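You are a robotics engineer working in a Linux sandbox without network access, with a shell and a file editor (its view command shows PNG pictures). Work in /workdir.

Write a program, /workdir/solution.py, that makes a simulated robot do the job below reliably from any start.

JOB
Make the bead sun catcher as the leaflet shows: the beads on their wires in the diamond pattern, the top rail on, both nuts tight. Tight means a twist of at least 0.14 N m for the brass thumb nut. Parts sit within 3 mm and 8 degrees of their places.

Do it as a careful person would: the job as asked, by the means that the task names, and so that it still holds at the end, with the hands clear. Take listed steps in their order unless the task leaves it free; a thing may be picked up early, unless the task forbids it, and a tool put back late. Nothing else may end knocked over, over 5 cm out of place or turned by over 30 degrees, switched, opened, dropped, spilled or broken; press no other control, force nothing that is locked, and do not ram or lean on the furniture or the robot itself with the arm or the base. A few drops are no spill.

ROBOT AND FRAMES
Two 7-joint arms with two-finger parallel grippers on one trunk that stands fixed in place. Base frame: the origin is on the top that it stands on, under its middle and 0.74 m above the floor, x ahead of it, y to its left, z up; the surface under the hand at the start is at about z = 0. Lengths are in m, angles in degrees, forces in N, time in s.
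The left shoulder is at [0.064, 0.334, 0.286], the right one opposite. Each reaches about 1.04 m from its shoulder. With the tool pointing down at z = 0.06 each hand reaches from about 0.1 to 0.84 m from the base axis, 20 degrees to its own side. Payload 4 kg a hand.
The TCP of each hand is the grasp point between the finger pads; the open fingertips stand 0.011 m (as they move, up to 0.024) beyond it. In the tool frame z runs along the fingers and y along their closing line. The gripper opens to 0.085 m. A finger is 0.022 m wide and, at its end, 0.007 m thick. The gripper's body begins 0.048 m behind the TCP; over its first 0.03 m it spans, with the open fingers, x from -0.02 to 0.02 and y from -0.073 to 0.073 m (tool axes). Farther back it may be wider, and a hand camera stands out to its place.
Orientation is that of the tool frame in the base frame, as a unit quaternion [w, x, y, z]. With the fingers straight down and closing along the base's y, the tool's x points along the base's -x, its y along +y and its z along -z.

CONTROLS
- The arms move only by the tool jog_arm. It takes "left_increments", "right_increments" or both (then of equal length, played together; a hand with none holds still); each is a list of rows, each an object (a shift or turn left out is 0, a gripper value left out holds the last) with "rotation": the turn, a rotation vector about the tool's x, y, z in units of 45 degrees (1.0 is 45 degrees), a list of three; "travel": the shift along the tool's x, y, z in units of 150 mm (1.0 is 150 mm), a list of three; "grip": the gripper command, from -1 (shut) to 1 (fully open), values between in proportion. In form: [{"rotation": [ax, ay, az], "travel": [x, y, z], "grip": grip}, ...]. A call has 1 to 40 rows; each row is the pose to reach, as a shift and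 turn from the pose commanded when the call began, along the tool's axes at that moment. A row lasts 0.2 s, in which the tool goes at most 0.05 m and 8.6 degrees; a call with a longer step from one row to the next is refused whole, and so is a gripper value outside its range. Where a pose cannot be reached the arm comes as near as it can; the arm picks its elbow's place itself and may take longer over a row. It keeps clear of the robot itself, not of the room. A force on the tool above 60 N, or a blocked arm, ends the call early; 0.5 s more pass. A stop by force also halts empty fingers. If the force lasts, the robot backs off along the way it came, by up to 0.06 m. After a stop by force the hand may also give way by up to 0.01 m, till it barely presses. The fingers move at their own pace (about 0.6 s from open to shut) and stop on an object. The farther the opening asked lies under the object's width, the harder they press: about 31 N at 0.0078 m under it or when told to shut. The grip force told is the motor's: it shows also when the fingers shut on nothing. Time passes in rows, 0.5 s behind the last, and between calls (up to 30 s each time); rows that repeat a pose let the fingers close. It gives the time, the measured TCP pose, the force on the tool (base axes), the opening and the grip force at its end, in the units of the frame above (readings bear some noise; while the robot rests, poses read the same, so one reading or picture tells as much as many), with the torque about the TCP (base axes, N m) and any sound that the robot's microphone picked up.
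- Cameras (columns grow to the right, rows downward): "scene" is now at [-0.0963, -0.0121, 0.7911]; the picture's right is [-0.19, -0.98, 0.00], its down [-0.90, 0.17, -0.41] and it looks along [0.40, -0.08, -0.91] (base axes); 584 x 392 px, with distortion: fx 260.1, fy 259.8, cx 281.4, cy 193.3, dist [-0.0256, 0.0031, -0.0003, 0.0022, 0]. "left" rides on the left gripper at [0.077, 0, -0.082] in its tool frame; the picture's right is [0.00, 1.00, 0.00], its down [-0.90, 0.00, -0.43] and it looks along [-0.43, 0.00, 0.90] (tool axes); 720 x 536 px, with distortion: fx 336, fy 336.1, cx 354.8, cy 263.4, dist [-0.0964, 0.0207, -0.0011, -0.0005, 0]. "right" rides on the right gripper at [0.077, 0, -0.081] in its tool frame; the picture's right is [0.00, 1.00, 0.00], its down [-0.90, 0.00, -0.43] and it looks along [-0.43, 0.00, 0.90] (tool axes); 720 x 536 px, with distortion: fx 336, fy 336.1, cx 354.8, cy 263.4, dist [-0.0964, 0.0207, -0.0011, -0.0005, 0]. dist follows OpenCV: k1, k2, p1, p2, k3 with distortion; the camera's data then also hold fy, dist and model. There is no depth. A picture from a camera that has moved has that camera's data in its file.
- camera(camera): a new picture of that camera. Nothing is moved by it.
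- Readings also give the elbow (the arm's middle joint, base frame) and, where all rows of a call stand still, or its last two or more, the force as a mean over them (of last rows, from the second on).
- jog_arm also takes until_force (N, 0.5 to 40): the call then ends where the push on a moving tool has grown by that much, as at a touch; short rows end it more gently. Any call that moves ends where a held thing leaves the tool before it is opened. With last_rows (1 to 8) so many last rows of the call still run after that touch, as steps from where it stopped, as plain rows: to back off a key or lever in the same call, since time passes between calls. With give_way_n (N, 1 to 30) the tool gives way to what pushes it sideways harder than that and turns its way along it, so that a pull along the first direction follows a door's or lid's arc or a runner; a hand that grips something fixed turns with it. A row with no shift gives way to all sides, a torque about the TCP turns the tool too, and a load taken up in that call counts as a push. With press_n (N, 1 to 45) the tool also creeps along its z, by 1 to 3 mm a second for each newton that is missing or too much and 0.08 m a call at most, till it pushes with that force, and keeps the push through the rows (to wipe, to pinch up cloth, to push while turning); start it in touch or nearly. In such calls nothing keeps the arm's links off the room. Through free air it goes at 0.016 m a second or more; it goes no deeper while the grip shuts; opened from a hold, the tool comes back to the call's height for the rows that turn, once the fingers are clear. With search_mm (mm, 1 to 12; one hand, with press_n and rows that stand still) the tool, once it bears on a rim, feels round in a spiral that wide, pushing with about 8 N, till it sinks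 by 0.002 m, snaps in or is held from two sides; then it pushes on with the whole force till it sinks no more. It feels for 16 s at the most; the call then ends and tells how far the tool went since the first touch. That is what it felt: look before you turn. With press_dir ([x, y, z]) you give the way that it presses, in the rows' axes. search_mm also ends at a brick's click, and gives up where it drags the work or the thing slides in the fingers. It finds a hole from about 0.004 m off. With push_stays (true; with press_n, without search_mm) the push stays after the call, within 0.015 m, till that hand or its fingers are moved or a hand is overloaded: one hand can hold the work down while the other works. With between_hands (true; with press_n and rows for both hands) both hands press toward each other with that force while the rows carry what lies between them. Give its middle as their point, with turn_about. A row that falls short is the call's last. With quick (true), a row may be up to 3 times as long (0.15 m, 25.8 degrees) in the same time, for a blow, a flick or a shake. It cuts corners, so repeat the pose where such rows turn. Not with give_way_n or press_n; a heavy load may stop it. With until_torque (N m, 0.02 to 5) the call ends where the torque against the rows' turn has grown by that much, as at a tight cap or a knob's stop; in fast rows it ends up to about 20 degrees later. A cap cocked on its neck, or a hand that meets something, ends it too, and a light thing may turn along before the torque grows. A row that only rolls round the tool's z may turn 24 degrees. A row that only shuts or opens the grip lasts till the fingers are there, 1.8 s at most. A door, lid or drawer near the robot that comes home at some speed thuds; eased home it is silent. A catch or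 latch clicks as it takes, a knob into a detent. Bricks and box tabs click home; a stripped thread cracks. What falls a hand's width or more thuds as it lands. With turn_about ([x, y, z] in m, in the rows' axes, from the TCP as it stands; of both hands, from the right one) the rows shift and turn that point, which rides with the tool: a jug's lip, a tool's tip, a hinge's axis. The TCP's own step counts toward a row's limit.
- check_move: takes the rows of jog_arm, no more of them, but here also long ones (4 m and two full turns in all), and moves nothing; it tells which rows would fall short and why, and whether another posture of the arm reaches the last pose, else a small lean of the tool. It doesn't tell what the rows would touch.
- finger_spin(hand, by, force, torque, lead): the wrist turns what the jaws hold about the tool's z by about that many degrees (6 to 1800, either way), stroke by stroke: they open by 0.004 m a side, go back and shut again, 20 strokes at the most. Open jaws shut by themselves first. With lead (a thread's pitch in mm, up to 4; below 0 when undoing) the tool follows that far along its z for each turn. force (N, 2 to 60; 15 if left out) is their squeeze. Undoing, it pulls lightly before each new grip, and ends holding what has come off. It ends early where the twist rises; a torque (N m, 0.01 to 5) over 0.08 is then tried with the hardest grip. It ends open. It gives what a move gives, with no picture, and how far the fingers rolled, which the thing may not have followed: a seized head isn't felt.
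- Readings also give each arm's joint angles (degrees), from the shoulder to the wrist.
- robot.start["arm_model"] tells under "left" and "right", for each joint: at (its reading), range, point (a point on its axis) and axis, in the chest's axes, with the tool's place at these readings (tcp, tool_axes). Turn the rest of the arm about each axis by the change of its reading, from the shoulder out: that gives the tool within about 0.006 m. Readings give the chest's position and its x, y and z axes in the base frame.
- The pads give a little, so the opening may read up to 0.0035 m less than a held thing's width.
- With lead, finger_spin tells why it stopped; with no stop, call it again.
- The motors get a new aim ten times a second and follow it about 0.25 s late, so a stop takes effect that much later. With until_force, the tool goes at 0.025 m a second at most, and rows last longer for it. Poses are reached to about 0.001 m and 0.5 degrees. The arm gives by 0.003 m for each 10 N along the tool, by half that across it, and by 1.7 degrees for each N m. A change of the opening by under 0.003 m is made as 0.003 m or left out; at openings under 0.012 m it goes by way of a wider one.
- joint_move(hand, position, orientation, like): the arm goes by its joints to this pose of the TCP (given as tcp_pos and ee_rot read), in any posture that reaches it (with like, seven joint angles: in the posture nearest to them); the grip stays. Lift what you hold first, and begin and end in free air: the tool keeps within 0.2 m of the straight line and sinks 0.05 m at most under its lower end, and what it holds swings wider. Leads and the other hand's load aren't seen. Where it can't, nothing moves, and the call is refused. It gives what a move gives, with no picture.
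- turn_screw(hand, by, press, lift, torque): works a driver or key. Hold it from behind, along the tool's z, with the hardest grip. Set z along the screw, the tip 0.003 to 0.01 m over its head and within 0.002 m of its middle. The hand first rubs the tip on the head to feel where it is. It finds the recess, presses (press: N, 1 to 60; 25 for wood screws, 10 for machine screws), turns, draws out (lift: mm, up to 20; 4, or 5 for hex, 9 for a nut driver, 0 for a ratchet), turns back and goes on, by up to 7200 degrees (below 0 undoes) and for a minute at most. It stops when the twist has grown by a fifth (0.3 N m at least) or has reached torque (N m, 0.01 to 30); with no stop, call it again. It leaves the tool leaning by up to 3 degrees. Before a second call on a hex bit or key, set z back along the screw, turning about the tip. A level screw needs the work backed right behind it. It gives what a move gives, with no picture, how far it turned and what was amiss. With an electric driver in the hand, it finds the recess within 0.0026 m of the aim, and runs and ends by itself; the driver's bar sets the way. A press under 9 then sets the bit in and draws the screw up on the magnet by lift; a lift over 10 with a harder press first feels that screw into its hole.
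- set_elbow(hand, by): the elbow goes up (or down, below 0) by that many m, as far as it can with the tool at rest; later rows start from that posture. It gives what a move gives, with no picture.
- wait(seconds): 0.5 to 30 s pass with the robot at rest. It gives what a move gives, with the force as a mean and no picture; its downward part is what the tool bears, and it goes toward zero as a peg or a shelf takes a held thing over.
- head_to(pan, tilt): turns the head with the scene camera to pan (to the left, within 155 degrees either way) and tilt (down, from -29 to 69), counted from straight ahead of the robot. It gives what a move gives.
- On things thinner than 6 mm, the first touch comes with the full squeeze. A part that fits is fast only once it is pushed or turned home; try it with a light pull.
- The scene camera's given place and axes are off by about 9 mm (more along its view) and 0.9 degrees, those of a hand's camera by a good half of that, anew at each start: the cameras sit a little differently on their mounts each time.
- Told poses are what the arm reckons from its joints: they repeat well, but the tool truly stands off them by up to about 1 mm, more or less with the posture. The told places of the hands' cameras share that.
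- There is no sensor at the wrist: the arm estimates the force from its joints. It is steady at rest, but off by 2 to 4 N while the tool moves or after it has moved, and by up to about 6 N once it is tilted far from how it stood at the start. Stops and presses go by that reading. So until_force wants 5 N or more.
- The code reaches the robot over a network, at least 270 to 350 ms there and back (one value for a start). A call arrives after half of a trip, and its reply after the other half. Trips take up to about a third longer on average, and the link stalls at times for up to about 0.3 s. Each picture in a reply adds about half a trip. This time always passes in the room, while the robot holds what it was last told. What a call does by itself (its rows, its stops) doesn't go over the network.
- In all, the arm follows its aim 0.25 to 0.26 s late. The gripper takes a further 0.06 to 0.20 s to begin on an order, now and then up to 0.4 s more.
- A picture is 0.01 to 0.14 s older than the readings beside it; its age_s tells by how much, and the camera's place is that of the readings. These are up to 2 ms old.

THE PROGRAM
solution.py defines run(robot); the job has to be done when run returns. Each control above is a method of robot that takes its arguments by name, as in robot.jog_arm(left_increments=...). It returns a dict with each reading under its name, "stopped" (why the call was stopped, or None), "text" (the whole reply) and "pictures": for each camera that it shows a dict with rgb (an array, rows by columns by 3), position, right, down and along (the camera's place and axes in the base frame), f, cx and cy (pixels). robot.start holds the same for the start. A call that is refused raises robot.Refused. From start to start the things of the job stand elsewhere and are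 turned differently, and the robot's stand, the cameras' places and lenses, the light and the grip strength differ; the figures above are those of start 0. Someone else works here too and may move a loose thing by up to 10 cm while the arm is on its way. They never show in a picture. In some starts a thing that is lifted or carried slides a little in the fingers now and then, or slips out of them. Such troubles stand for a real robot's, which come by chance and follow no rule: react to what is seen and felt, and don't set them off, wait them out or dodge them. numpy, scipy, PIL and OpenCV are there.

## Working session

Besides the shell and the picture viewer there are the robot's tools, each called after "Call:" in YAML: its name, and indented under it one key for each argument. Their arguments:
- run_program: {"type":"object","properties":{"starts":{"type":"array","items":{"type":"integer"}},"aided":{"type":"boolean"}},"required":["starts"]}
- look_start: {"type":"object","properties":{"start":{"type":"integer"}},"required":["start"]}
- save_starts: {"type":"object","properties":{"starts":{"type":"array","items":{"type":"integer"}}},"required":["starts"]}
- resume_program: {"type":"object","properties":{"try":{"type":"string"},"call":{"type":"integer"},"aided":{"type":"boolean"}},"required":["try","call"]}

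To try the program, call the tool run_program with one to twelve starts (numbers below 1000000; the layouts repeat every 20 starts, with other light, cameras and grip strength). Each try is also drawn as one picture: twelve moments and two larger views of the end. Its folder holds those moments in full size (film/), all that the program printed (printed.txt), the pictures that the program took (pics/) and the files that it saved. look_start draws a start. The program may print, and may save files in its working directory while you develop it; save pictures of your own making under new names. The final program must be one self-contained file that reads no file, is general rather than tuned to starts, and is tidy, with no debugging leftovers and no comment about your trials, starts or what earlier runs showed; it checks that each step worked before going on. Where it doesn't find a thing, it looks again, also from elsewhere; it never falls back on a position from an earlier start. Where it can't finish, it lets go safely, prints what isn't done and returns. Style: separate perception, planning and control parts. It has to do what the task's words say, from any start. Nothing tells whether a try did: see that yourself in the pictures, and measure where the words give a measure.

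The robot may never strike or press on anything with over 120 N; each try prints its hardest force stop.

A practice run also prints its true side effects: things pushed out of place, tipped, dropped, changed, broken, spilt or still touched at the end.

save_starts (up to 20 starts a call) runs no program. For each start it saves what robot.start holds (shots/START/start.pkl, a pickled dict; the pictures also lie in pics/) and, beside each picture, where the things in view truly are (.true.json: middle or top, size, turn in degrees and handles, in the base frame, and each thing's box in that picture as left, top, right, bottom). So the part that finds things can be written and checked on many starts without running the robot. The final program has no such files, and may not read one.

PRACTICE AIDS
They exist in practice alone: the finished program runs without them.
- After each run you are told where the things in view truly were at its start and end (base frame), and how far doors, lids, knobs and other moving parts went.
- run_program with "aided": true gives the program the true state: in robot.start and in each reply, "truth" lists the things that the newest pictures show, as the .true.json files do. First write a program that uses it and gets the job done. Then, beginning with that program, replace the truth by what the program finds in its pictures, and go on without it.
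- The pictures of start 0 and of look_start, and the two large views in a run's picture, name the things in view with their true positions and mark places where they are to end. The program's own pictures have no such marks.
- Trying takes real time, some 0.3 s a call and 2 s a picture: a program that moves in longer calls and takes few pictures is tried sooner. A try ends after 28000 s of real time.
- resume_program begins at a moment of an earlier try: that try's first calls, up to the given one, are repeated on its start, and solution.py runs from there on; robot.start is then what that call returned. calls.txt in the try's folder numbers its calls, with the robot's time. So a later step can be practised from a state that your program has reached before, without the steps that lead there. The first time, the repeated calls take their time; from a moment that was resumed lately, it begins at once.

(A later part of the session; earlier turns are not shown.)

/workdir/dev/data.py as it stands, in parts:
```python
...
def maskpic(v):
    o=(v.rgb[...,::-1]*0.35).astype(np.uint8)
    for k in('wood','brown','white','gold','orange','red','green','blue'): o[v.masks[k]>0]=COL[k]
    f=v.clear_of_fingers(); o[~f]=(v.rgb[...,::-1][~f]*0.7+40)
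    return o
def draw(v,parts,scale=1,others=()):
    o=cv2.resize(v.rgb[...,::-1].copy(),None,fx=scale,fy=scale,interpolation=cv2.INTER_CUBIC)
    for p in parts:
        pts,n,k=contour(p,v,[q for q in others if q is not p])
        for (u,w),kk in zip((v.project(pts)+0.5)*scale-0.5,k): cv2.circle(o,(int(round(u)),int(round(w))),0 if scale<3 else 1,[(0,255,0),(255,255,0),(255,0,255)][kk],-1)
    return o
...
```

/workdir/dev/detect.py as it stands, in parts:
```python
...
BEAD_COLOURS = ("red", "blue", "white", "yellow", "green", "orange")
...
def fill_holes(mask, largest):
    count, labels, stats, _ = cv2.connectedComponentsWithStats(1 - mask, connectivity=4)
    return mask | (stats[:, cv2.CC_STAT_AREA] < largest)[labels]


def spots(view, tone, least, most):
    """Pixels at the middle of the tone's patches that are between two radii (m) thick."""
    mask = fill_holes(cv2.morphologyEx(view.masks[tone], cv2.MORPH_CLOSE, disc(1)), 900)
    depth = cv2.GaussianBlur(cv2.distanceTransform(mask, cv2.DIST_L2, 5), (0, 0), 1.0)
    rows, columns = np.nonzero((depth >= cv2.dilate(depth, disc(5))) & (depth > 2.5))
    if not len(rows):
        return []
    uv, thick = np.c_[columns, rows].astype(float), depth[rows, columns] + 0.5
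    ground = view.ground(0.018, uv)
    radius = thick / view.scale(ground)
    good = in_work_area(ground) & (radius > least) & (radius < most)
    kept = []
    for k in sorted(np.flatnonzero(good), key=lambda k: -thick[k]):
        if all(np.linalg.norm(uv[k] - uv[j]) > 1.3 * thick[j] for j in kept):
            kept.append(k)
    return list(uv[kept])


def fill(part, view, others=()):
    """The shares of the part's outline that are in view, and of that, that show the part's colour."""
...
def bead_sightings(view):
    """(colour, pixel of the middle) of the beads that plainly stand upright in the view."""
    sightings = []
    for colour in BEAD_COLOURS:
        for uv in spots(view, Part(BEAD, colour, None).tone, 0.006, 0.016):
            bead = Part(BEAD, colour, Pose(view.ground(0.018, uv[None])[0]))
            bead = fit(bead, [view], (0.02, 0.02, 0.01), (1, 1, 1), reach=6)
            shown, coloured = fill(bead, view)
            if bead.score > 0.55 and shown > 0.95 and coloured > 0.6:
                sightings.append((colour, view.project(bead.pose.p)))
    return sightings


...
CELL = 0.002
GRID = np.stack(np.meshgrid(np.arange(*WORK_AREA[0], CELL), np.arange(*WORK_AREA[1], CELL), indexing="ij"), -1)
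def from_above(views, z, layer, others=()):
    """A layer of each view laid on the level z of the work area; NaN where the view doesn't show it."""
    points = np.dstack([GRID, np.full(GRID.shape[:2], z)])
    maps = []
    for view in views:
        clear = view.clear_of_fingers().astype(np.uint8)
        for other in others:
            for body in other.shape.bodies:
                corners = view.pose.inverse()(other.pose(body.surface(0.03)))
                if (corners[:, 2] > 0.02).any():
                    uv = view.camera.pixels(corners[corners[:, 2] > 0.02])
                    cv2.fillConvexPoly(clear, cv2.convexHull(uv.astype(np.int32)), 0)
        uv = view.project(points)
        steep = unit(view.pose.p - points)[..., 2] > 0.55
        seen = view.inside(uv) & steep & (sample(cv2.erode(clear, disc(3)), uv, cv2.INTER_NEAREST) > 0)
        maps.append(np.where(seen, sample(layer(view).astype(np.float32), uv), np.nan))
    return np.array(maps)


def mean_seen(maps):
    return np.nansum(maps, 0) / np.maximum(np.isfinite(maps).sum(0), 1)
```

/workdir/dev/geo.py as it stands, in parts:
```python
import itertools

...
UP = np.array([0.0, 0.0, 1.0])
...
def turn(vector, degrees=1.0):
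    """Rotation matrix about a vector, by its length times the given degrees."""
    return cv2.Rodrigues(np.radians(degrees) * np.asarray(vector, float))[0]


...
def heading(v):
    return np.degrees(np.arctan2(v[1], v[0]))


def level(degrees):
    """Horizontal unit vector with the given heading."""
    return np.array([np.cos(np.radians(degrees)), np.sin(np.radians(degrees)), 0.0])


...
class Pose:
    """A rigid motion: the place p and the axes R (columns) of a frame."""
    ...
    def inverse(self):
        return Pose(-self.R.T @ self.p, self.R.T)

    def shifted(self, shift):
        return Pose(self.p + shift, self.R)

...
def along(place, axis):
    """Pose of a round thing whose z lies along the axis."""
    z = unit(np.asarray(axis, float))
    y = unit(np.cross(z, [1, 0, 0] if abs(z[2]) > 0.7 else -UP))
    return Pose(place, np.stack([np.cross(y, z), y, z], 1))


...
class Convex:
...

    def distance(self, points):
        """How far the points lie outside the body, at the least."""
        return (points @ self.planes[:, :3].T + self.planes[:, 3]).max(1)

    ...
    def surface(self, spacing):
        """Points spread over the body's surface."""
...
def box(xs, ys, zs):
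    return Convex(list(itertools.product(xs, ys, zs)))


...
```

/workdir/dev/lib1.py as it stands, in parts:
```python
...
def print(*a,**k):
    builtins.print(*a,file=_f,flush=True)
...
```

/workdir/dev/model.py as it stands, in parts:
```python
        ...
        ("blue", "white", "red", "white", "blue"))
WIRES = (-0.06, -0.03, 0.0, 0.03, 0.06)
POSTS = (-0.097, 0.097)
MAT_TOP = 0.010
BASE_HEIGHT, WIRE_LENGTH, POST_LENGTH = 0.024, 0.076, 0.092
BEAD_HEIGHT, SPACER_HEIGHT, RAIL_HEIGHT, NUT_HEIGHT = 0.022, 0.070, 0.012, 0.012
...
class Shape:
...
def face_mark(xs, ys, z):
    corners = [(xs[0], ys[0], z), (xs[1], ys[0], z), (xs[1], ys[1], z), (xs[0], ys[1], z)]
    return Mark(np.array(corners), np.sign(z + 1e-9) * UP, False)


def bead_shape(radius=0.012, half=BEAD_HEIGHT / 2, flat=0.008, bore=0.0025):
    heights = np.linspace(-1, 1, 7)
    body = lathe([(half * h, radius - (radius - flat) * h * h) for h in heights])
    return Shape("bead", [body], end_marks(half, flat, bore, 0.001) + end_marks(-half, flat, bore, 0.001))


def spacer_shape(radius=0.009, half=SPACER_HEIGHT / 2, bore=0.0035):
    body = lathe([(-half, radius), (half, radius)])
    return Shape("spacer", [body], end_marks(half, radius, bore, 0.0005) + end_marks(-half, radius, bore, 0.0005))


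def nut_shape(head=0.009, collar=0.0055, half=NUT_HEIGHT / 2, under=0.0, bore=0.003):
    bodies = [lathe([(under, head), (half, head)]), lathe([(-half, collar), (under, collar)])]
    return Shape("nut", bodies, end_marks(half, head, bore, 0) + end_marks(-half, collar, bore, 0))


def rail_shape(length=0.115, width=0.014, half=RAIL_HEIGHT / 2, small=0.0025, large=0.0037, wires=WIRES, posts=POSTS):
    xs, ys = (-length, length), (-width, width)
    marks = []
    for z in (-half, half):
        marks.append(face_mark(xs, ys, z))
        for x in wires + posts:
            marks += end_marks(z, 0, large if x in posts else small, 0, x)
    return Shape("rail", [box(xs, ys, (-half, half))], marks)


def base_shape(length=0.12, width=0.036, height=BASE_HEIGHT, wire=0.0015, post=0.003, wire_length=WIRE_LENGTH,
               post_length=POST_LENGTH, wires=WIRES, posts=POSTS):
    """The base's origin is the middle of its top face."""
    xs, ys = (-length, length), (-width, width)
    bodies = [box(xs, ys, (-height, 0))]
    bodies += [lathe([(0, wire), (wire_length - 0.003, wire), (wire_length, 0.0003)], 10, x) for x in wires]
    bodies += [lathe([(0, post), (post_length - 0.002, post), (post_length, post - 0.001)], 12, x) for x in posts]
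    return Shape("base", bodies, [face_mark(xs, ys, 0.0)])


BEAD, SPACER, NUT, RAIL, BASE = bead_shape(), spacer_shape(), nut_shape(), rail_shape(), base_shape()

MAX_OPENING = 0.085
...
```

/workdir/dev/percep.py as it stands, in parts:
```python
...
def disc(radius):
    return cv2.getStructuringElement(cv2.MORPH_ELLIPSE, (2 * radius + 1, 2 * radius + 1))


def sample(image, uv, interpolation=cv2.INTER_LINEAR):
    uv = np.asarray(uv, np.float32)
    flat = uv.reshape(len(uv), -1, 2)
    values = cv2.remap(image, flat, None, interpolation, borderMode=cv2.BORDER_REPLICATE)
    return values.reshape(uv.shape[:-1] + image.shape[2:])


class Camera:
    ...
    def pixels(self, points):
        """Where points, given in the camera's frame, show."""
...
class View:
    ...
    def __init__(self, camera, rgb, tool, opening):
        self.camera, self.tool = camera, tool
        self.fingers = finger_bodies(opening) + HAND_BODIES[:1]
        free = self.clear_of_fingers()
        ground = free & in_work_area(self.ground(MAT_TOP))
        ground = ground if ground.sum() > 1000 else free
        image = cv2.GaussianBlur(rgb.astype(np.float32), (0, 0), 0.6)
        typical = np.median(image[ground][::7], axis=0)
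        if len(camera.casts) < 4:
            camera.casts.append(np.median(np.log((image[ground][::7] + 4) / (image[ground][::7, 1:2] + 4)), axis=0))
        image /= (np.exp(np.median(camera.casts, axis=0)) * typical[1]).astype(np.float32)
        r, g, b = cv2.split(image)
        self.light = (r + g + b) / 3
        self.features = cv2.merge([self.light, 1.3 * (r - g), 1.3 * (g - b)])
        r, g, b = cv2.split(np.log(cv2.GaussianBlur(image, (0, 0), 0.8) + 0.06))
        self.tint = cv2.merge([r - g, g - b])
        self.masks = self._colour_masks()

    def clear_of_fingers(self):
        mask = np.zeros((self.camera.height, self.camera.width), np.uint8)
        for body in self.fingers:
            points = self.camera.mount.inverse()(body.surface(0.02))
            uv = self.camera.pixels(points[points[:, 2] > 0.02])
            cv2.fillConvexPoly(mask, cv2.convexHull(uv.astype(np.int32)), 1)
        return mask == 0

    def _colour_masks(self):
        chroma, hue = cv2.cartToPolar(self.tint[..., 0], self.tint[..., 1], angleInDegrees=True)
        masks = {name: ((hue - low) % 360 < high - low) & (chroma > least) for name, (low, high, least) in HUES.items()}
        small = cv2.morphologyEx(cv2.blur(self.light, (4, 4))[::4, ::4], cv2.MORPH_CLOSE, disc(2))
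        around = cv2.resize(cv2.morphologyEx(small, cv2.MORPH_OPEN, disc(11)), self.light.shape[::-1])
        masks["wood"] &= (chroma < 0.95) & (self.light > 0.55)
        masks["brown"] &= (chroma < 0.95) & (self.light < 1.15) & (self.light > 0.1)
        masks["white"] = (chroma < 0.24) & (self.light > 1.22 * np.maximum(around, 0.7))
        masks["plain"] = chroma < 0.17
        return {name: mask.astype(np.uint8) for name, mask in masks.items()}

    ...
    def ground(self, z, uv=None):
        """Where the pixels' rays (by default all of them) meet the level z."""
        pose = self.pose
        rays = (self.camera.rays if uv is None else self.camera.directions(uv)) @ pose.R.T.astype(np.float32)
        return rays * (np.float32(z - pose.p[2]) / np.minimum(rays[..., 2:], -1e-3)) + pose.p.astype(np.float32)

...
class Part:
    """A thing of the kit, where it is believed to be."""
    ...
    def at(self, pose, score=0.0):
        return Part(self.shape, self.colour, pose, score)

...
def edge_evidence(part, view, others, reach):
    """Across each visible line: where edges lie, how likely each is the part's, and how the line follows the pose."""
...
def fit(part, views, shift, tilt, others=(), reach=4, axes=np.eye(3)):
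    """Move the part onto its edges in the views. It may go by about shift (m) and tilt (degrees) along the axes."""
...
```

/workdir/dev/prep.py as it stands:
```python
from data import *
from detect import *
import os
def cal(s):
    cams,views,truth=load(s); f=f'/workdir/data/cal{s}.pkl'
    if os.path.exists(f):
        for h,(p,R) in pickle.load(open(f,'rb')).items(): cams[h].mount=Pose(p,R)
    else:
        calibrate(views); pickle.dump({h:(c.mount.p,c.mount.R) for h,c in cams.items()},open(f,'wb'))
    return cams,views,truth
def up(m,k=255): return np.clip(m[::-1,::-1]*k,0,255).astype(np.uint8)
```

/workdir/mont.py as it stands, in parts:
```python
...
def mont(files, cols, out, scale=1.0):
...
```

View /workdir/v/a.png

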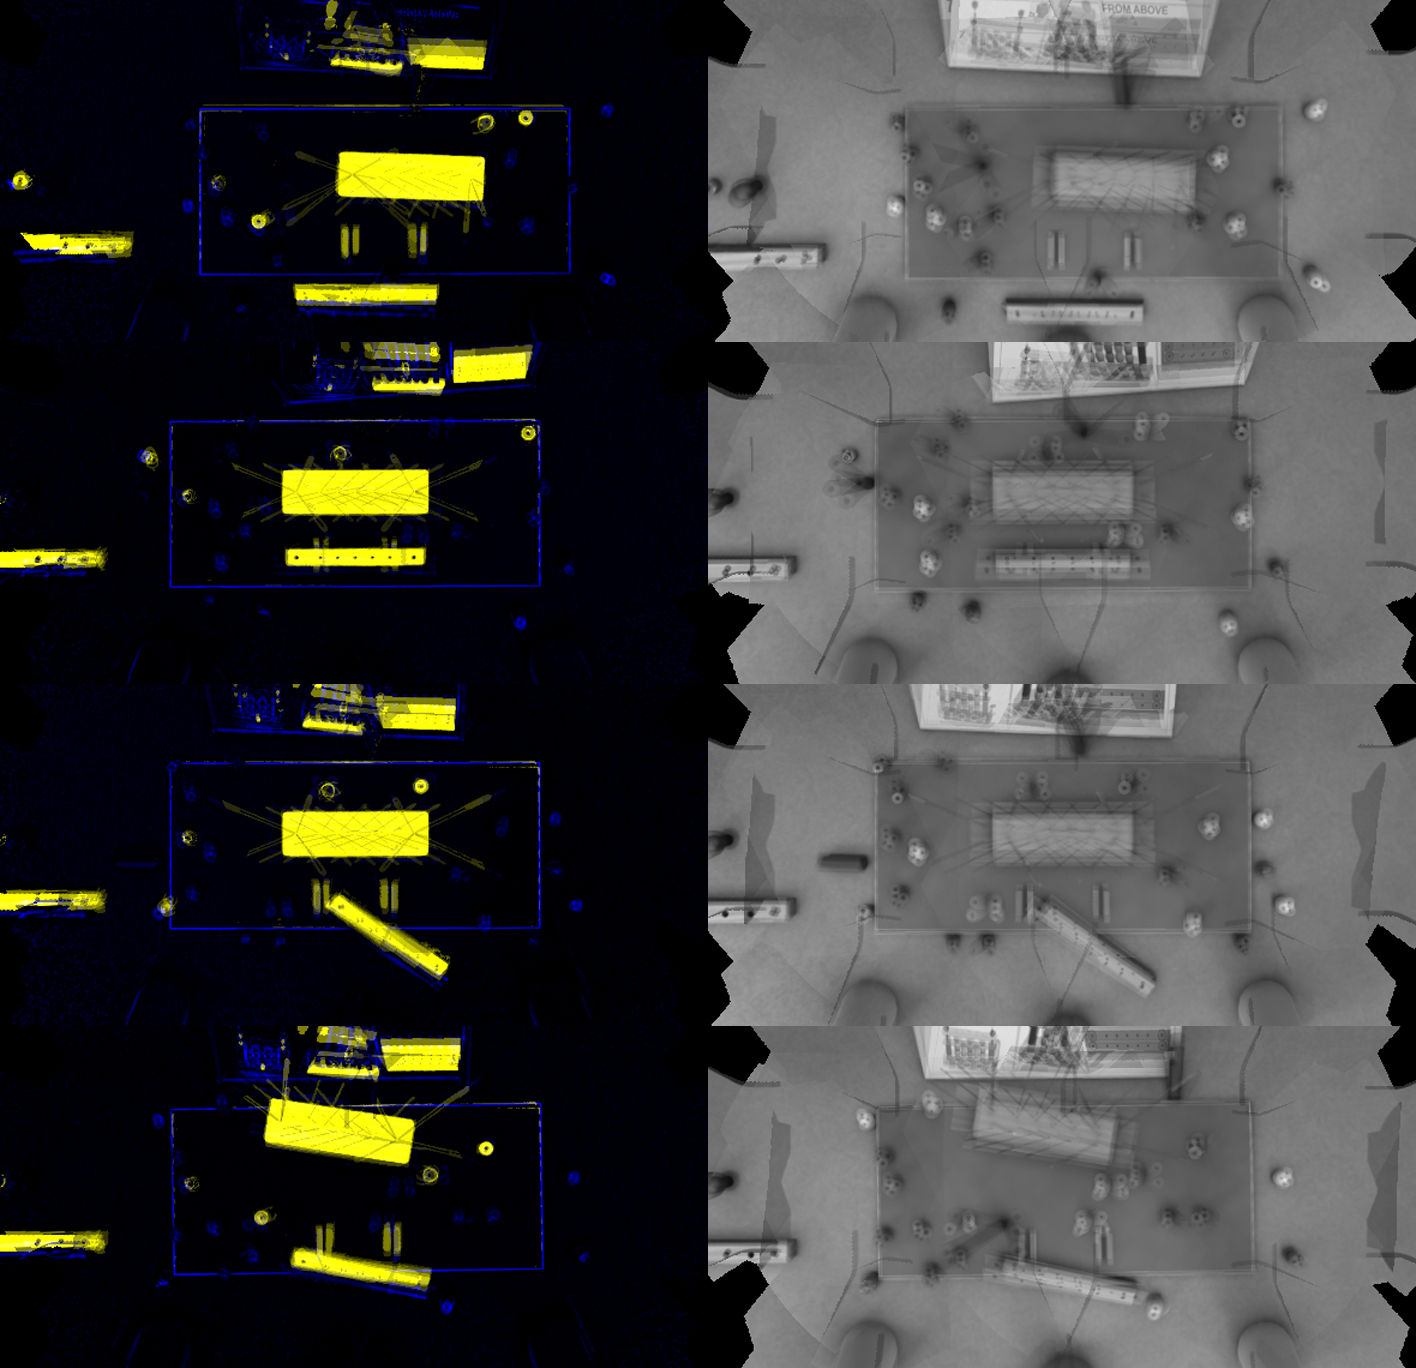

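```bash
cd /workdir && cat >> dev/model.py <<'E'
E
python - <<'E'
s=open('/workdir/dev/model.py').read()
s=s.replace('''BEAD, SPACER, NUT, RAIL, BASE = bead_shape(), spacer_shape(), nut_shape(), rail_shape(), base_shape()
''','''def mat_shape(length=0.31, width=0.14, apart=0.057, out=0.083, thick=0.005, long=0.025, high=0.01):
    """The mat and the two rests on it. Its origin is the middle of its top, its y points to the robot."""
    rests = [box((x - thick, x + thick), (out - long, out + long), (0, high)) for x in (-apart, apart)]
    return Shape("mat", [box((-length, length), (-width, width), (-MAT_TOP, 0))] + rests,
                 [face_mark((-length, length), (-width, width), 0.0)])


BEAD, SPACER, NUT = bead_shape(), spacer_shape(), nut_shape()
RAIL, BASE, MAT = rail_shape(), base_shape(), mat_shape()
''')
open('/workdir/dev/model.py','w').write(s)
E
cat >> dev/detect.py <<'E'


def rectangles(evidence, pattern, extent, yaws, count=1):
    """The best places (score, pose) of a pattern(along, across) in a map, apart from each other."""
    steps = np.arange(-round(extent / CELL), round(extent / CELL) + 1) * CELL
    offsets = np.stack(np.meshgrid(steps, steps, indexing="ij"), -1)
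    scores = []
    for yaw in yaws:
        kernel = pattern(np.abs(offsets @ level(yaw)[:2]), np.abs(offsets @ level(yaw + 90)[:2])).astype(np.float32)
        scores.append(cv2.filter2D(evidence.astype(np.float32), -1, kernel / kernel.clip(0).sum(),
                                   borderType=cv2.BORDER_CONSTANT))
    best, turned = np.max(scores, 0), np.argmax(scores, 0)
    found = []
    for _ in range(count):
        cell = np.unravel_index(best.argmax(), best.shape)
        found.append((best[cell], Pose(np.r_[GRID[cell], 0], turn(UP, yaws[turned[cell]]))))
        best[np.linalg.norm(GRID - GRID[cell], axis=2) < 0.04] = -1
    return found


def plank(shape):
    """The pattern of a shape's first body: wood inside, none around."""
    length, width = shape.bodies[0].points.max(0)[:2]

    def pattern(a, b):
        within = (a < length) & (b < width)
        return within - 1.0 * (~within & (a < length + 0.03) & (b < width + 0.012))
    return pattern


def wood_map(views, z, others):
    return mean_seen(2 * from_above(views, z, lambda view: view.masks["wood"], others) - 1)


def find_mat(views):
    """The mat, by its thin pale border."""
    length, width = MAT.bodies[0].points.max(0)[:2] - 0.001
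    ridges = mean_seen(from_above(
        views, MAT_TOP, lambda view: np.clip(cv2.morphologyEx(view.light, cv2.MORPH_TOPHAT, disc(3)) / 0.3, 0, 1)))
    border = lambda a, b: np.exp(-0.5 * (np.maximum(a - length, b - width) / 0.0025) ** 2)
    (score, pose), = rectangles(ridges, border, 0.35, np.arange(80, 100.1, 0.5))
    return Part(MAT, "plain", pose.shifted(MAT_TOP * UP), score)


def find_base(views, others=()):
    top = MAT_TOP + BASE_HEIGHT
    (_, pose), = rectangles(wood_map(views, top, others), plank(BASE), 0.16, np.arange(0, 180, 3))
    base = Part(BASE, "wood", pose.shifted(top * UP))
    base = fit(base, views, (0.02, 0.02, 0.0005), (0.1, 0.1, 5), others, reach=12)
    return fit(base, views, (0.02, 0.02, 0.002), (1, 1, 5), others)


def rail_candidates(views, others):
    rails = []
    for top in (RAIL_HEIGHT, MAT_TOP + 0.01 + RAIL_HEIGHT):
        for score, pose in rectangles(wood_map(views, top, others), plank(RAIL), 0.15, np.arange(0, 180, 3), 3):
            if score > 0.2:
                rail = Part(RAIL, "wood", pose.shifted((top - RAIL_HEIGHT / 2) * UP))
                rail = fit(rail, views, (0.02, 0.02, 0.01), (2, 6, 6), others, reach=12, axes=pose.R)
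                rails.append(fit(rail, views, (0.02, 0.02, 0.01), (6, 6, 6), others, reach=6))
    return sorted(rails, key=lambda rail: -rail.score)
E
cat > /tmp/t.py <<'E'
import sys; sys.path.insert(0,'/workdir/dev')
from prep import *
out=[]
for s in (0,3,7,13,8,12):
    cams,views,truth=cal(s); t=time.time()
    mat=find_mat(views); t1=time.time(); base=find_base(views); t2=time.time(); rails=rail_candidates(views,[base]); t3=time.time()
    print(s,'mat',mat.pose.p,heading(mat.pose.R[:,0]).round(1),round(float(mat.score),2),'base',base.pose.p,heading(base.pose.R[:,0]).round(1),base.pose.axis,base.score.round(2),[ (u['centre'],u['yaw']) for u in truth if 'base' in u['name'] or 'rail' in u['name']],np.round([t1-t,t2-t1,t3-t2],1))
    for r in rails[:3]: print('    ',r.pose.p,heading(r.pose.R[:,0]).round(1),r.pose.axis,round(r.score,2))
    if s in(3,7): out+=[draw(views[i],[mat,base,rails[0]],1,[base,rails[0]]) for i in(4,9)]
mont(out,2,'/workdir/v/a.png',1)
E
python /tmp/t.py
```

```text
0 mat [ 0.28  -0.042  0.01 ] 90.0 0.32 base [ 0.3047 -0.0873  0.0319] 88.0 [ 0.0005 -0.0022  1.    ] 0.41 [([0.305, -0.087, 0.068], 88.0), ([0.088, -0.012, 0.006], 89.0)] [0.8 1.  2.5]
     [ 0.0881 -0.012   0.0063] 90.1 [0.0078 0.0067 0.9999] 0.61
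     [ 0.0881 -0.012   0.0062] 90.1 [0.0078 0.0065 0.9999] 0.61
     [ 0.0885 -0.0493  0.0068] 90.4 [0.006  0.0105 0.9999] 0.44
3 mat [0.33  0.006 0.01 ] 90.0 0.32 base [0.3492 0.0071 0.0319] 90.2 [ 0.0001 -0.0003  1.    ] 0.41 [([0.35, 0.007, 0.068], -90.0)] [0.9 1.2 2.9]
     [0.2393 0.0068 0.0227] 90.1 [-0.0058 -0.0004  1.    ] 0.65
     [0.2393 0.0068 0.0227] 90.1 [-0.0058 -0.0004  1.    ] 0.65
     [0.2392 0.0464 0.0229] 90.2 [-0.0078  0.0015  1.    ] 0.46
7 mat [0.33  0.008 0.01 ] 90.0 0.33 base [0.3492 0.0074 0.0319] 90.3 [-0.      0.0002  1.    ] 0.39 [([0.35, 0.007, 0.068], -90.0)] [0.8 1.1 2.9]
     [ 0.1687 -0.0478  0.0138] 53.9 [-0.1038  0.0024  0.9946] 0.68
     [ 0.1687 -0.0478  0.0138] 53.9 [-0.1038  0.0025  0.9946] 0.68
     [ 0.1512 -0.0718  0.012 ] 53.8 [-0.1042  0.0023  0.9946] 0.53
13 mat [0.326 0.004 0.01 ] 91.0 0.27 base [0.4244 0.0345 0.0319] 81.0 [0.0023 0.0002 1.    ] 0.41 [([0.424, 0.034, 0.068], 81.0)] [0.8 1.3 3.2]
     [ 0.1846 -0.0018  0.0159] 77.1 [-0.2747  0.0033  0.9615] 0.72
     [ 0.1846 -0.0018  0.0159] 77.1 [-0.2739  0.0031  0.9617] 0.72
     [ 0.1755 -0.0417  0.0135] 77.1 [-0.2752  0.0028  0.9614] 0.52
8 mat [0.33  0.008 0.01 ] 90.0 0.33 base [0.3497 0.0078 0.0321] 90.1 [0.0048 0.0007 1.    ] 0.33 [([0.35, 0.007, 0.068], -90.0)] [0.8 1.1 2.6]
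     [0.1742 0.0231 0.0181] 41.5 [-0.0614 -0.0647  0.996 ] 0.5
     [0.1742 0.0231 0.0181] 41.5 [-0.0614 -0.0648  0.996 ] 0.5
     [0.2313 0.5666 0.0128] 89.4 [ 0.0148 -0.0183  0.9997] 0.45
12 mat [0.33  0.058 0.01 ] 90.0 0.32 base [0.3498 0.0572 0.032 ] 90.0 [ 0.0015 -0.0007  1.    ] 0.42 [([0.35, 0.057, 0.068], -90.0)] [0.8 1.1 2.9]
     [0.211  0.0394 0.0206] 113.9 [0.0064 0.0603 0.9982] 0.68
     [0.211  0.0394 0.0206] 113.9 [0.0064 0.0603 0.9982] 0.68
     [0.1991 0.0663 0.0192] 113.9 [0.0061 0.0616 0.9981] 0.54
```

View /workdir/v/a.png

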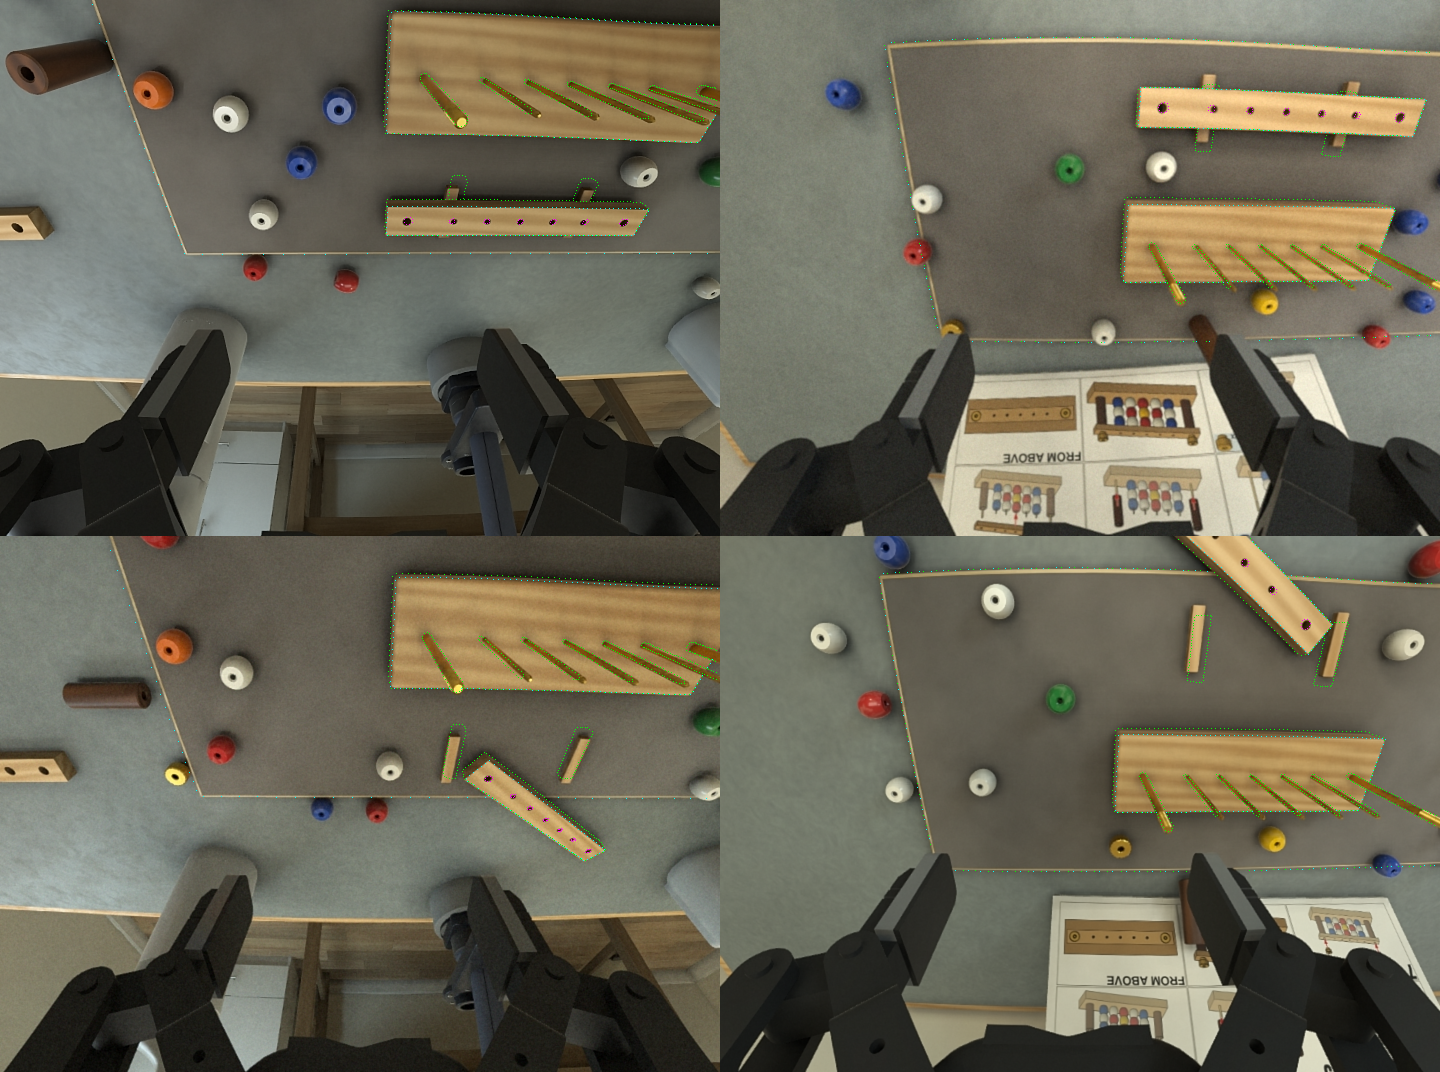

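```bash
cd /workdir && cat > dev/dims.py <<'E'
from prep import *
def score(part,views,others,blur=0.7):
    tot=n=0
    for v in views:
        e=edge_evidence(part,v,others,2)
        if e: w=(e[1]*np.exp(-0.5*(e[0]/blur)**2)).max(1); tot+=w.sum(); n+=len(w)
    return tot/max(n,1)
def tune(maker,params,cases,steps,refit,rounds=2):
    for r in range(rounds):
        sh=maker(**params)
        cases=[(fit(Part(sh,p.colour,p.pose),v,others=o,**refit),v,o) for p,v,o in cases]
        print('poses',[p.pose.p.round(4).tolist() for p,_,_ in cases][:4],[round(p.score,2) for p,_,_ in cases])
        for k,st in steps.items():
            vals=params[k]+st*np.arange(-3,4)/(1+r); sc=[]
            for x in vals:
                sh=maker(**{**params,k:x}); sc.append(np.mean([score(Part(sh,p.colour,p.pose),v,o) for p,v,o in cases]))
            params[k]=round(float(vals[np.argmax(sc)]),5); print(k,params[k],np.round(sc,3))
    return params
E
cat > /tmp/t.py <<'E'
import sys; sys.path.insert(0,'/workdir/dev')
from dims import *
B=[];R=[];M=[]
for s in (3,7,12):
    cams,views,truth=cal(s)
    mat=find_mat(views); base=find_base(views); rails=rail_candidates(views,[base])
    B.append((base,views,[])); R.append((rails[0],views,[base])); M.append((mat,views,[base,rails[0]]))
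def mk(pitch,px,**k): return base_shape(wires=tuple(pitch*np.arange(-2,3)),posts=(-px,px),**k)
print(tune(mk,dict(length=0.12,width=0.036,height=0.022,wire=0.0015,post=0.003,wire_length=0.078,post_length=0.094,pitch=0.03,px=0.097),B,dict(px=0.0007,pitch=0.0003,wire=0.0002,post=0.0003,length=0.0004,width=0.0004,height=0.001,wire_length=0.002,post_length=0.001),dict(shift=(.01,.01,.01),tilt=(1,1,5))))
def mk(pitch,px,**k): return rail_shape(wires=tuple(pitch*np.arange(-2,3)),posts=(-px,px),**k)
print(tune(mk,dict(length=0.115,width=0.014,half=0.006,small=0.0025,large=0.0037,pitch=0.03,px=0.097),R,dict(px=0.0007,pitch=0.0003,small=0.0002,large=0.0003,length=0.0004,width=0.0004,half=0.0004),dict(shift=(.01,.01,.01),tilt=(5,5,5))))
def mk(**k):
    s=mat_shape(**k); s.bodies=s.bodies[1:]; s.marks=[]; return s
M=[(Part(p.shape,'wood',p.pose),v,o) for p,v,o in M]
print(tune(mk,dict(apart=0.057,out=0.09,thick=0.004,long=0.025,high=0.007),M,dict(out=0.001,apart=0.0007,thick=0.0005,long=0.001,high=0.001),dict(shift=(.001,.001,.0001),tilt=(.01,.01,.1))))
E
python /tmp/t.py
```

```text
poses [[0.3492, 0.0071, 0.0319], [0.3492, 0.0074, 0.0319], [0.3498, 0.0572, 0.0321]] [np.float64(0.43), np.float64(0.41), np.float64(0.43)]
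px 0.0984 [0.431 0.436 0.445 0.462 0.478 0.479 0.464]
pitch 0.0291 [0.545 0.529 0.503 0.479 0.461 0.45  0.442]
wire 0.0015 [0.462 0.499 0.531 0.545 0.534 0.503 0.464]
post 0.0027 [0.535 0.549 0.553 0.545 0.527 0.508 0.494]
length 0.1196 [0.53  0.547 0.558 0.553 0.535 0.518 0.507]
width 0.0356 [0.464 0.528 0.573 0.558 0.487 0.414 0.37 ]
height 0.02 [0.583 0.585 0.58  0.573 0.564 0.557 0.55 ]
wire_length 0.08 [0.582 0.582 0.583 0.585 0.588 0.585 0.576]
post_length 0.094 [0.586 0.586 0.587 0.588 0.588 0.586 0.584]
poses [[0.3492, 0.0071, 0.0324], [0.3493, 0.0073, 0.0325], [0.3498, 0.0571, 0.0325]] [np.float64(0.58), np.float64(0.56), np.float64(0.59)]
px 0.09805 [0.592 0.603 0.608 0.607 0.597 0.585 0.573]
pitch 0.0291 [0.588 0.6   0.607 0.608 0.601 0.589 0.574]
wire 0.0015 [0.579 0.594 0.604 0.608 0.606 0.597 0.583]
post 0.0027 [0.596 0.603 0.608 0.608 0.605 0.599 0.588]
length 0.1196 [0.589 0.598 0.605 0.608 0.607 0.601 0.59 ]
width 0.0356 [0.525 0.561 0.592 0.608 0.608 0.584 0.547]
height 0.02 [0.601 0.604 0.607 0.608 0.608 0.606 0.603]
wire_length 0.08 [0.602 0.604 0.606 0.608 0.606 0.601 0.596]
post_length 0.0935 [0.607 0.608 0.609 0.608 0.608 0.606 0.605]
{'length': 0.1196, 'width': 0.0356, 'height': 0.02, 'wire': 0.0015, 'post': 0.0027, 'wire_length': 0.08, 'post_length': 0.0935, 'pitch': 0.0291, 'px': 0.09805}
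poses [[0.2393, 0.0068, 0.0227], [0.1687, -0.0478, 0.0138], [0.211, 0.0394, 0.0206]] [np.float64(0.65), np.float64(0.68), np.float64(0.68)]
px 0.0977 [0.684 0.688 0.694 0.704 0.712 0.711 0.701]
pitch 0.0291 [0.748 0.738 0.724 0.712 0.703 0.696 0.69 ]
small 0.0023 [0.734 0.744 0.749 0.748 0.74  0.728 0.713]
large 0.0034 [0.746 0.752 0.752 0.749 0.74  0.73  0.72 ]
length 0.115 [0.722 0.737 0.75  0.752 0.74  0.722 0.706]
width 0.014 [0.391 0.53  0.688 0.752 0.663 0.504 0.377]
half 0.006 [0.582 0.676 0.741 0.752 0.71  0.627 0.53 ]
poses [[0.2393, 0.0069, 0.0227], [0.1687, -0.0478, 0.0138], [0.2109, 0.0395, 0.0206]] [np.float64(0.7), np.float64(0.73), np.float64(0.73)]
px 0.09805 [0.737 0.742 0.748 0.753 0.754 0.751 0.746]
pitch 0.02895 [0.746 0.752 0.754 0.754 0.75  0.744 0.737]
small 0.0024 [0.745 0.75  0.753 0.754 0.755 0.753 0.75 ]
large 0.0034 [0.75  0.753 0.754 0.755 0.753 0.751 0.747]
length 0.1148 [0.746 0.752 0.755 0.755 0.751 0.744 0.735]
width 0.014 [0.613 0.69  0.741 0.755 0.728 0.666 0.589]
half 0.006 [0.707 0.738 0.753 0.755 0.743 0.717 0.68 ]
{'length': 0.1148, 'width': 0.014, 'half': 0.006, 'small': 0.0024, 'large': 0.0034, 'pitch': 0.02895, 'px': 0.09805}
poses [[0.3292, 0.0046, 0.01], [0.3296, 0.0093, 0.0101], [0.3297, 0.0598, 0.01]] [np.float64(0.26), np.float64(0.3), np.float64(0.38)]
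out 0.09 [0.242 0.252 0.297 0.348 0.31  0.271 0.263]
apart 0.057 [0.106 0.164 0.27  0.348 0.323 0.238 0.166]
thick 0.004 [0.142 0.208 0.288 0.348 0.347 0.298 0.225]
long 0.025 [0.278 0.283 0.333 0.348 0.274 0.244 0.236]
high 0.007 [0.238 0.269 0.303 0.348 0.347 0.294 0.244]
poses [[0.3292, 0.0044, 0.01], [0.3296, 0.0094, 0.0101], [0.3296, 0.0599, 0.01]] [np.float64(0.26), np.float64(0.31), np.float64(0.38)]
out 0.09 [0.273 0.303 0.336 0.352 0.338 0.311 0.287]
apart 0.057 [0.226 0.283 0.329 0.352 0.343 0.311 0.271]
thick 0.00425 [0.243 0.284 0.325 0.352 0.365 0.356 0.334]
long 0.0245 [0.321 0.351 0.375 0.365 0.324 0.286 0.264]
high 0.007 [0.296 0.325 0.354 0.375 0.373 0.352 0.32 ]
{'apart': 0.057, 'out': 0.09, 'thick': 0.00425, 'long': 0.0245, 'high': 0.007}
```

```bash
cd /workdir && python - <<'E'
s=open('dev/model.py').read()
s=s.replace("WIRES = (-0.06, -0.03, 0.0, 0.03, 0.06)","WIRES = (-0.058, -0.029, 0.0, 0.029, 0.058)").replace("POSTS = (-0.097, 0.097)","POSTS = (-0.098, 0.098)")
s=s.replace("0.024, 0.076, 0.092","0.022, 0.080, 0.094").replace("small=0.0025, large=0.0037","small=0.0024, large=0.0034").replace("length=0.12, width=0.036,","length=0.1197, width=0.0357,").replace("post=0.003,","post=0.0028,")
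s=s.replace("apart=0.057, out=0.083, thick=0.005, long=0.025, high=0.01","apart=0.057, out=0.09, thick=0.0045, long=0.0245, high=0.007")
open('dev/model.py','w').write(s)
s=open('dev/detect.py').read()
s=s.replace('''def spots(view, tone, least, most):
    """Pixels at the middle of the tone's patches that are between two radii (m) thick."""
    mask = fill_holes(cv2.morphologyEx(view.masks[tone], cv2.MORPH_CLOSE, disc(1)), 900)
    depth = cv2.GaussianBlur(cv2.distanceTransform(mask, cv2.DIST_L2, 5), (0, 0), 1.0)
''','''def patches(view, tone):
    return fill_holes(cv2.morphologyEx(view.masks[tone], cv2.MORPH_CLOSE, disc(4 if tone == "brown" else 1)), 900)


def spots(view, mask, least, most):
    """Pixels at the middle of the mask's patches that are between two radii (m) thick."""
    depth = cv2.GaussianBlur(cv2.distanceTransform(mask, cv2.DIST_L2, 5), (0, 0), 1.0)
''').replace("spots(view, Part(BEAD, colour, None).tone, 0.006, 0.016)","spots(view, patches(view, Part(BEAD, colour, None).tone), 0.006, 0.016)")
s=s.replace('''        clear = view.clear_of_fingers().astype(np.uint8)
        for other in others:
            for body in other.shape.bodies:
                corners = view.pose.inverse()(other.pose(body.surface(0.03)))
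                if (corners[:, 2] > 0.02).any():
                    uv = view.camera.pixels(corners[corners[:, 2] > 0.02])
                    cv2.fillConvexPoly(clear, cv2.convexHull(uv.astype(np.int32)), 0)
''','''        clear = view.clear_of(others)
''').replace("sample(cv2.erode(clear, disc(3)), uv","sample(clear, uv")
s+='''

def find_leaflet(views, mat):
    """The leaflet, as a board that leans back from the near edge of the bright area beyond the mat."""
    light = from_above(views, 0.0, lambda view: view.light)
    beyond = mat.pose.inverse()(np.dstack([GRID, np.zeros(GRID.shape[:2])]))[..., 1] < -MAT.points[:, 1].max()
    table = np.array([np.nanmedian(np.where(beyond & (GRID[..., 0] < mat.pose.p[0] + 0.155), layer, np.nan))
                      if np.isfinite(layer[beyond]).sum() > 3000 else np.nan for layer in light])
    bright = (mean_seen(light / table[:, None, None]) > 1.25) & beyond
    return bright


def resting_ways(shape):
    """(axis, height of the middle) of the ways in which a small part can lie on a level top."""
    if shape is BEAD:
        return [(UP, BEAD_HEIGHT / 2)] + [(level(yaw), 0.012) for yaw in range(0, 180, 30)]
    return ([(UP, NUT_HEIGHT / 2), (-UP, NUT_HEIGHT / 2)]
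            + [(level(yaw) + 0.3 * UP, 0.0075) for yaw in range(0, 360, 30)])


def settle(part, views, others, reach, rise=0.004):
    """Fit a part that rests on something."""
    if abs(part.pose.axis[2]) > 0.9 and part.shape is not RAIL:
        upright = along(part.pose.p, np.sign(part.pose.axis[2]) * UP)
        return fit(part.at(upright), views, (0.02, 0.02, rise), (0.5, 0.5, 0.01), others, reach)
    return fit(part, views, (0.02, 0.02, rise), (10, 10, 10), others, reach)


def floor_at(mat, points):
    local = mat.pose.inverse()(points)
    return np.where((np.abs(local[..., :2]) < MAT.points.max(0)[:2]).all(-1), MAT_TOP, 0.0)


def guesses(view, mat, known):
    """For each patch of colour that no known part explains: its pixel and the parts it might be."""
    clear = view.clear_of(known)
    for colour in BEAD_COLOURS:
        kinds = [(BEAD, colour)] + [(NUT, "gold")] * (colour == "yellow")
        mask = patches(view, Part(BEAD, colour, None).tone) & clear
        for uv in spots(view, mask, 0.0035 if colour == "yellow" else 0.005, 0.016):
            floor = floor_at(mat, view.ground(0.018, uv[None])[0])
            yield uv, [Part(shape, paint, along(view.ground(floor + height, uv[None])[0], axis))
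                       for shape, paint in kinds for axis, height in resting_ways(shape)]
    mask = cv2.morphologyEx(patches(view, "brown") & clear, cv2.MORPH_OPEN, disc(3))
    labels = cv2.connectedComponents(mask)[1]
    for label in {labels[int(v), int(u)] for u, v in spots(view, mask, 0.005, 0.016)}:
        uv = np.argwhere(labels == label)[::3, ::-1].astype(float)
        flat = view.ground(0.015, uv)
        middle = flat.mean(0)
        way = np.linalg.svd(flat - middle, full_matrices=False)[2][0]
        floor = floor_at(mat, middle)
        if np.ptp(flat @ way) < 0.2:
            nearest = uv[np.argsort(np.linalg.norm(flat - view.pose.p, axis=1))[len(uv) // 12]]
            poses = [along(view.ground(floor + 0.009, uv).mean(0), way),
                     along(view.ground(floor + SPACER_HEIGHT * 0.6, uv).mean(0) - SPACER_HEIGHT * 0.1 * UP, UP),
                     along(view.ground(floor, nearest[None])[0] + SPACER_HEIGHT / 2 * UP, UP)]
            yield uv.mean(0), [Part(SPACER, "brown", pose) for pose in poses]


def agreement(part, views, others):
    """The share of the part's colour where it should show, and in how many views it should."""
    shares = np.array([fill(part, view, others) for view in views])
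    weights = shares[:, 0] * (shares[:, 0] > 0.5)
    return weights @ shares[:, 1] / max(weights.sum(), 1e-6), weights.sum()


def discover(views, mat, known):
    """The beads, spacers and nuts in the views that aren't among the known parts."""
    found = []
    for view in views:
        for uv, parts in list(guesses(view, mat, known + found)):
            others = known + found
            if found and not view.clear_of(found)[int(uv[1]), int(uv[0])]:
                continue
            if agreement(parts[0], views, others)[0] < 0.2 and parts[0].shape is not SPACER:
                continue
            reach = 12 if parts[0].shape is SPACER else 5
            parts = sorted((settle(part, [view], others, reach, 0.002) for part in parts), key=lambda part: -part.score)
            if len(views) > 1:
                parts = [settle(part, views, others, 5) for part in parts[:4] if part.score > 0.25]
            for part in sorted(parts, key=lambda part: -part.score)[:1]:
                part.info = agreement(part, views, others)  # dev
                if part.score > 0.33 and agreement(part, views, others)[0] > 0.5:
                    found.append(part)
    return found
'''
open('dev/detect.py','w').write(s)
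s=open('dev/percep.py').read()
a=s.index("    def clear_of_fingers"); b=s.index("    def _colour_masks")
s=s[:a]+'''    def clear_of(self, parts):
        """Mask of the pixels that show neither the fingers nor the parts."""
        mask = np.ones((self.camera.height, self.camera.width), np.uint8)
        for bodies, pose in [(self.fingers, self.tool)] + [(part.shape.bodies, part.pose) for part in parts]:
            for body in bodies:
                points = (self.pose.inverse() @ pose)(body.points if body.radius < 0.04 else body.coarse)
                uv = self.camera.pixels(points[points[:, 2] > 0.02])
                if len(uv):
                    cv2.fillConvexPoly(mask, cv2.convexHull(uv.clip(-3000, 3000).astype(np.int32)), 0)
        return cv2.erode(mask, disc(3))

'''+s[b:]
s=s.replace("free = self.clear_of_fingers()","free = self.clear_of(()) > 0")
open('dev/percep.py','w').write(s)
s=open('dev/geo.py').read()
s=s.replace('''    def distance(self''','''    @functools.cached_property
    def coarse(self):
        return np.vstack([self.points, self.surface(0.03)])

    def distance(self''').replace("import itertools","import functools\nimport itertools")
open('dev/geo.py','w').write(s)
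s=open('dev/data.py').read()
s=s.replace("v.clear_of_fingers()","v.clear_of(())>0")
open('dev/data.py','w').write(s)
E
cat > /tmp/t.py <<'E'
import sys,warnings; sys.path.insert(0,'/workdir/dev')
from prep import *
out=[]
for s in range(20):
    cams,views,truth=cal(s)
    mat=find_mat(views); out.append(up(find_leaflet(views,mat))[:90]); out[-1][-1]=128;out[-1][:,-1]=128
mont([np.dstack([o]*3) for o in out],3,'/workdir/v/a.png',0.8)
E
python /tmp/t.py 2>&1 | grep -v -i warn | tail
```

```text
(no output)
```

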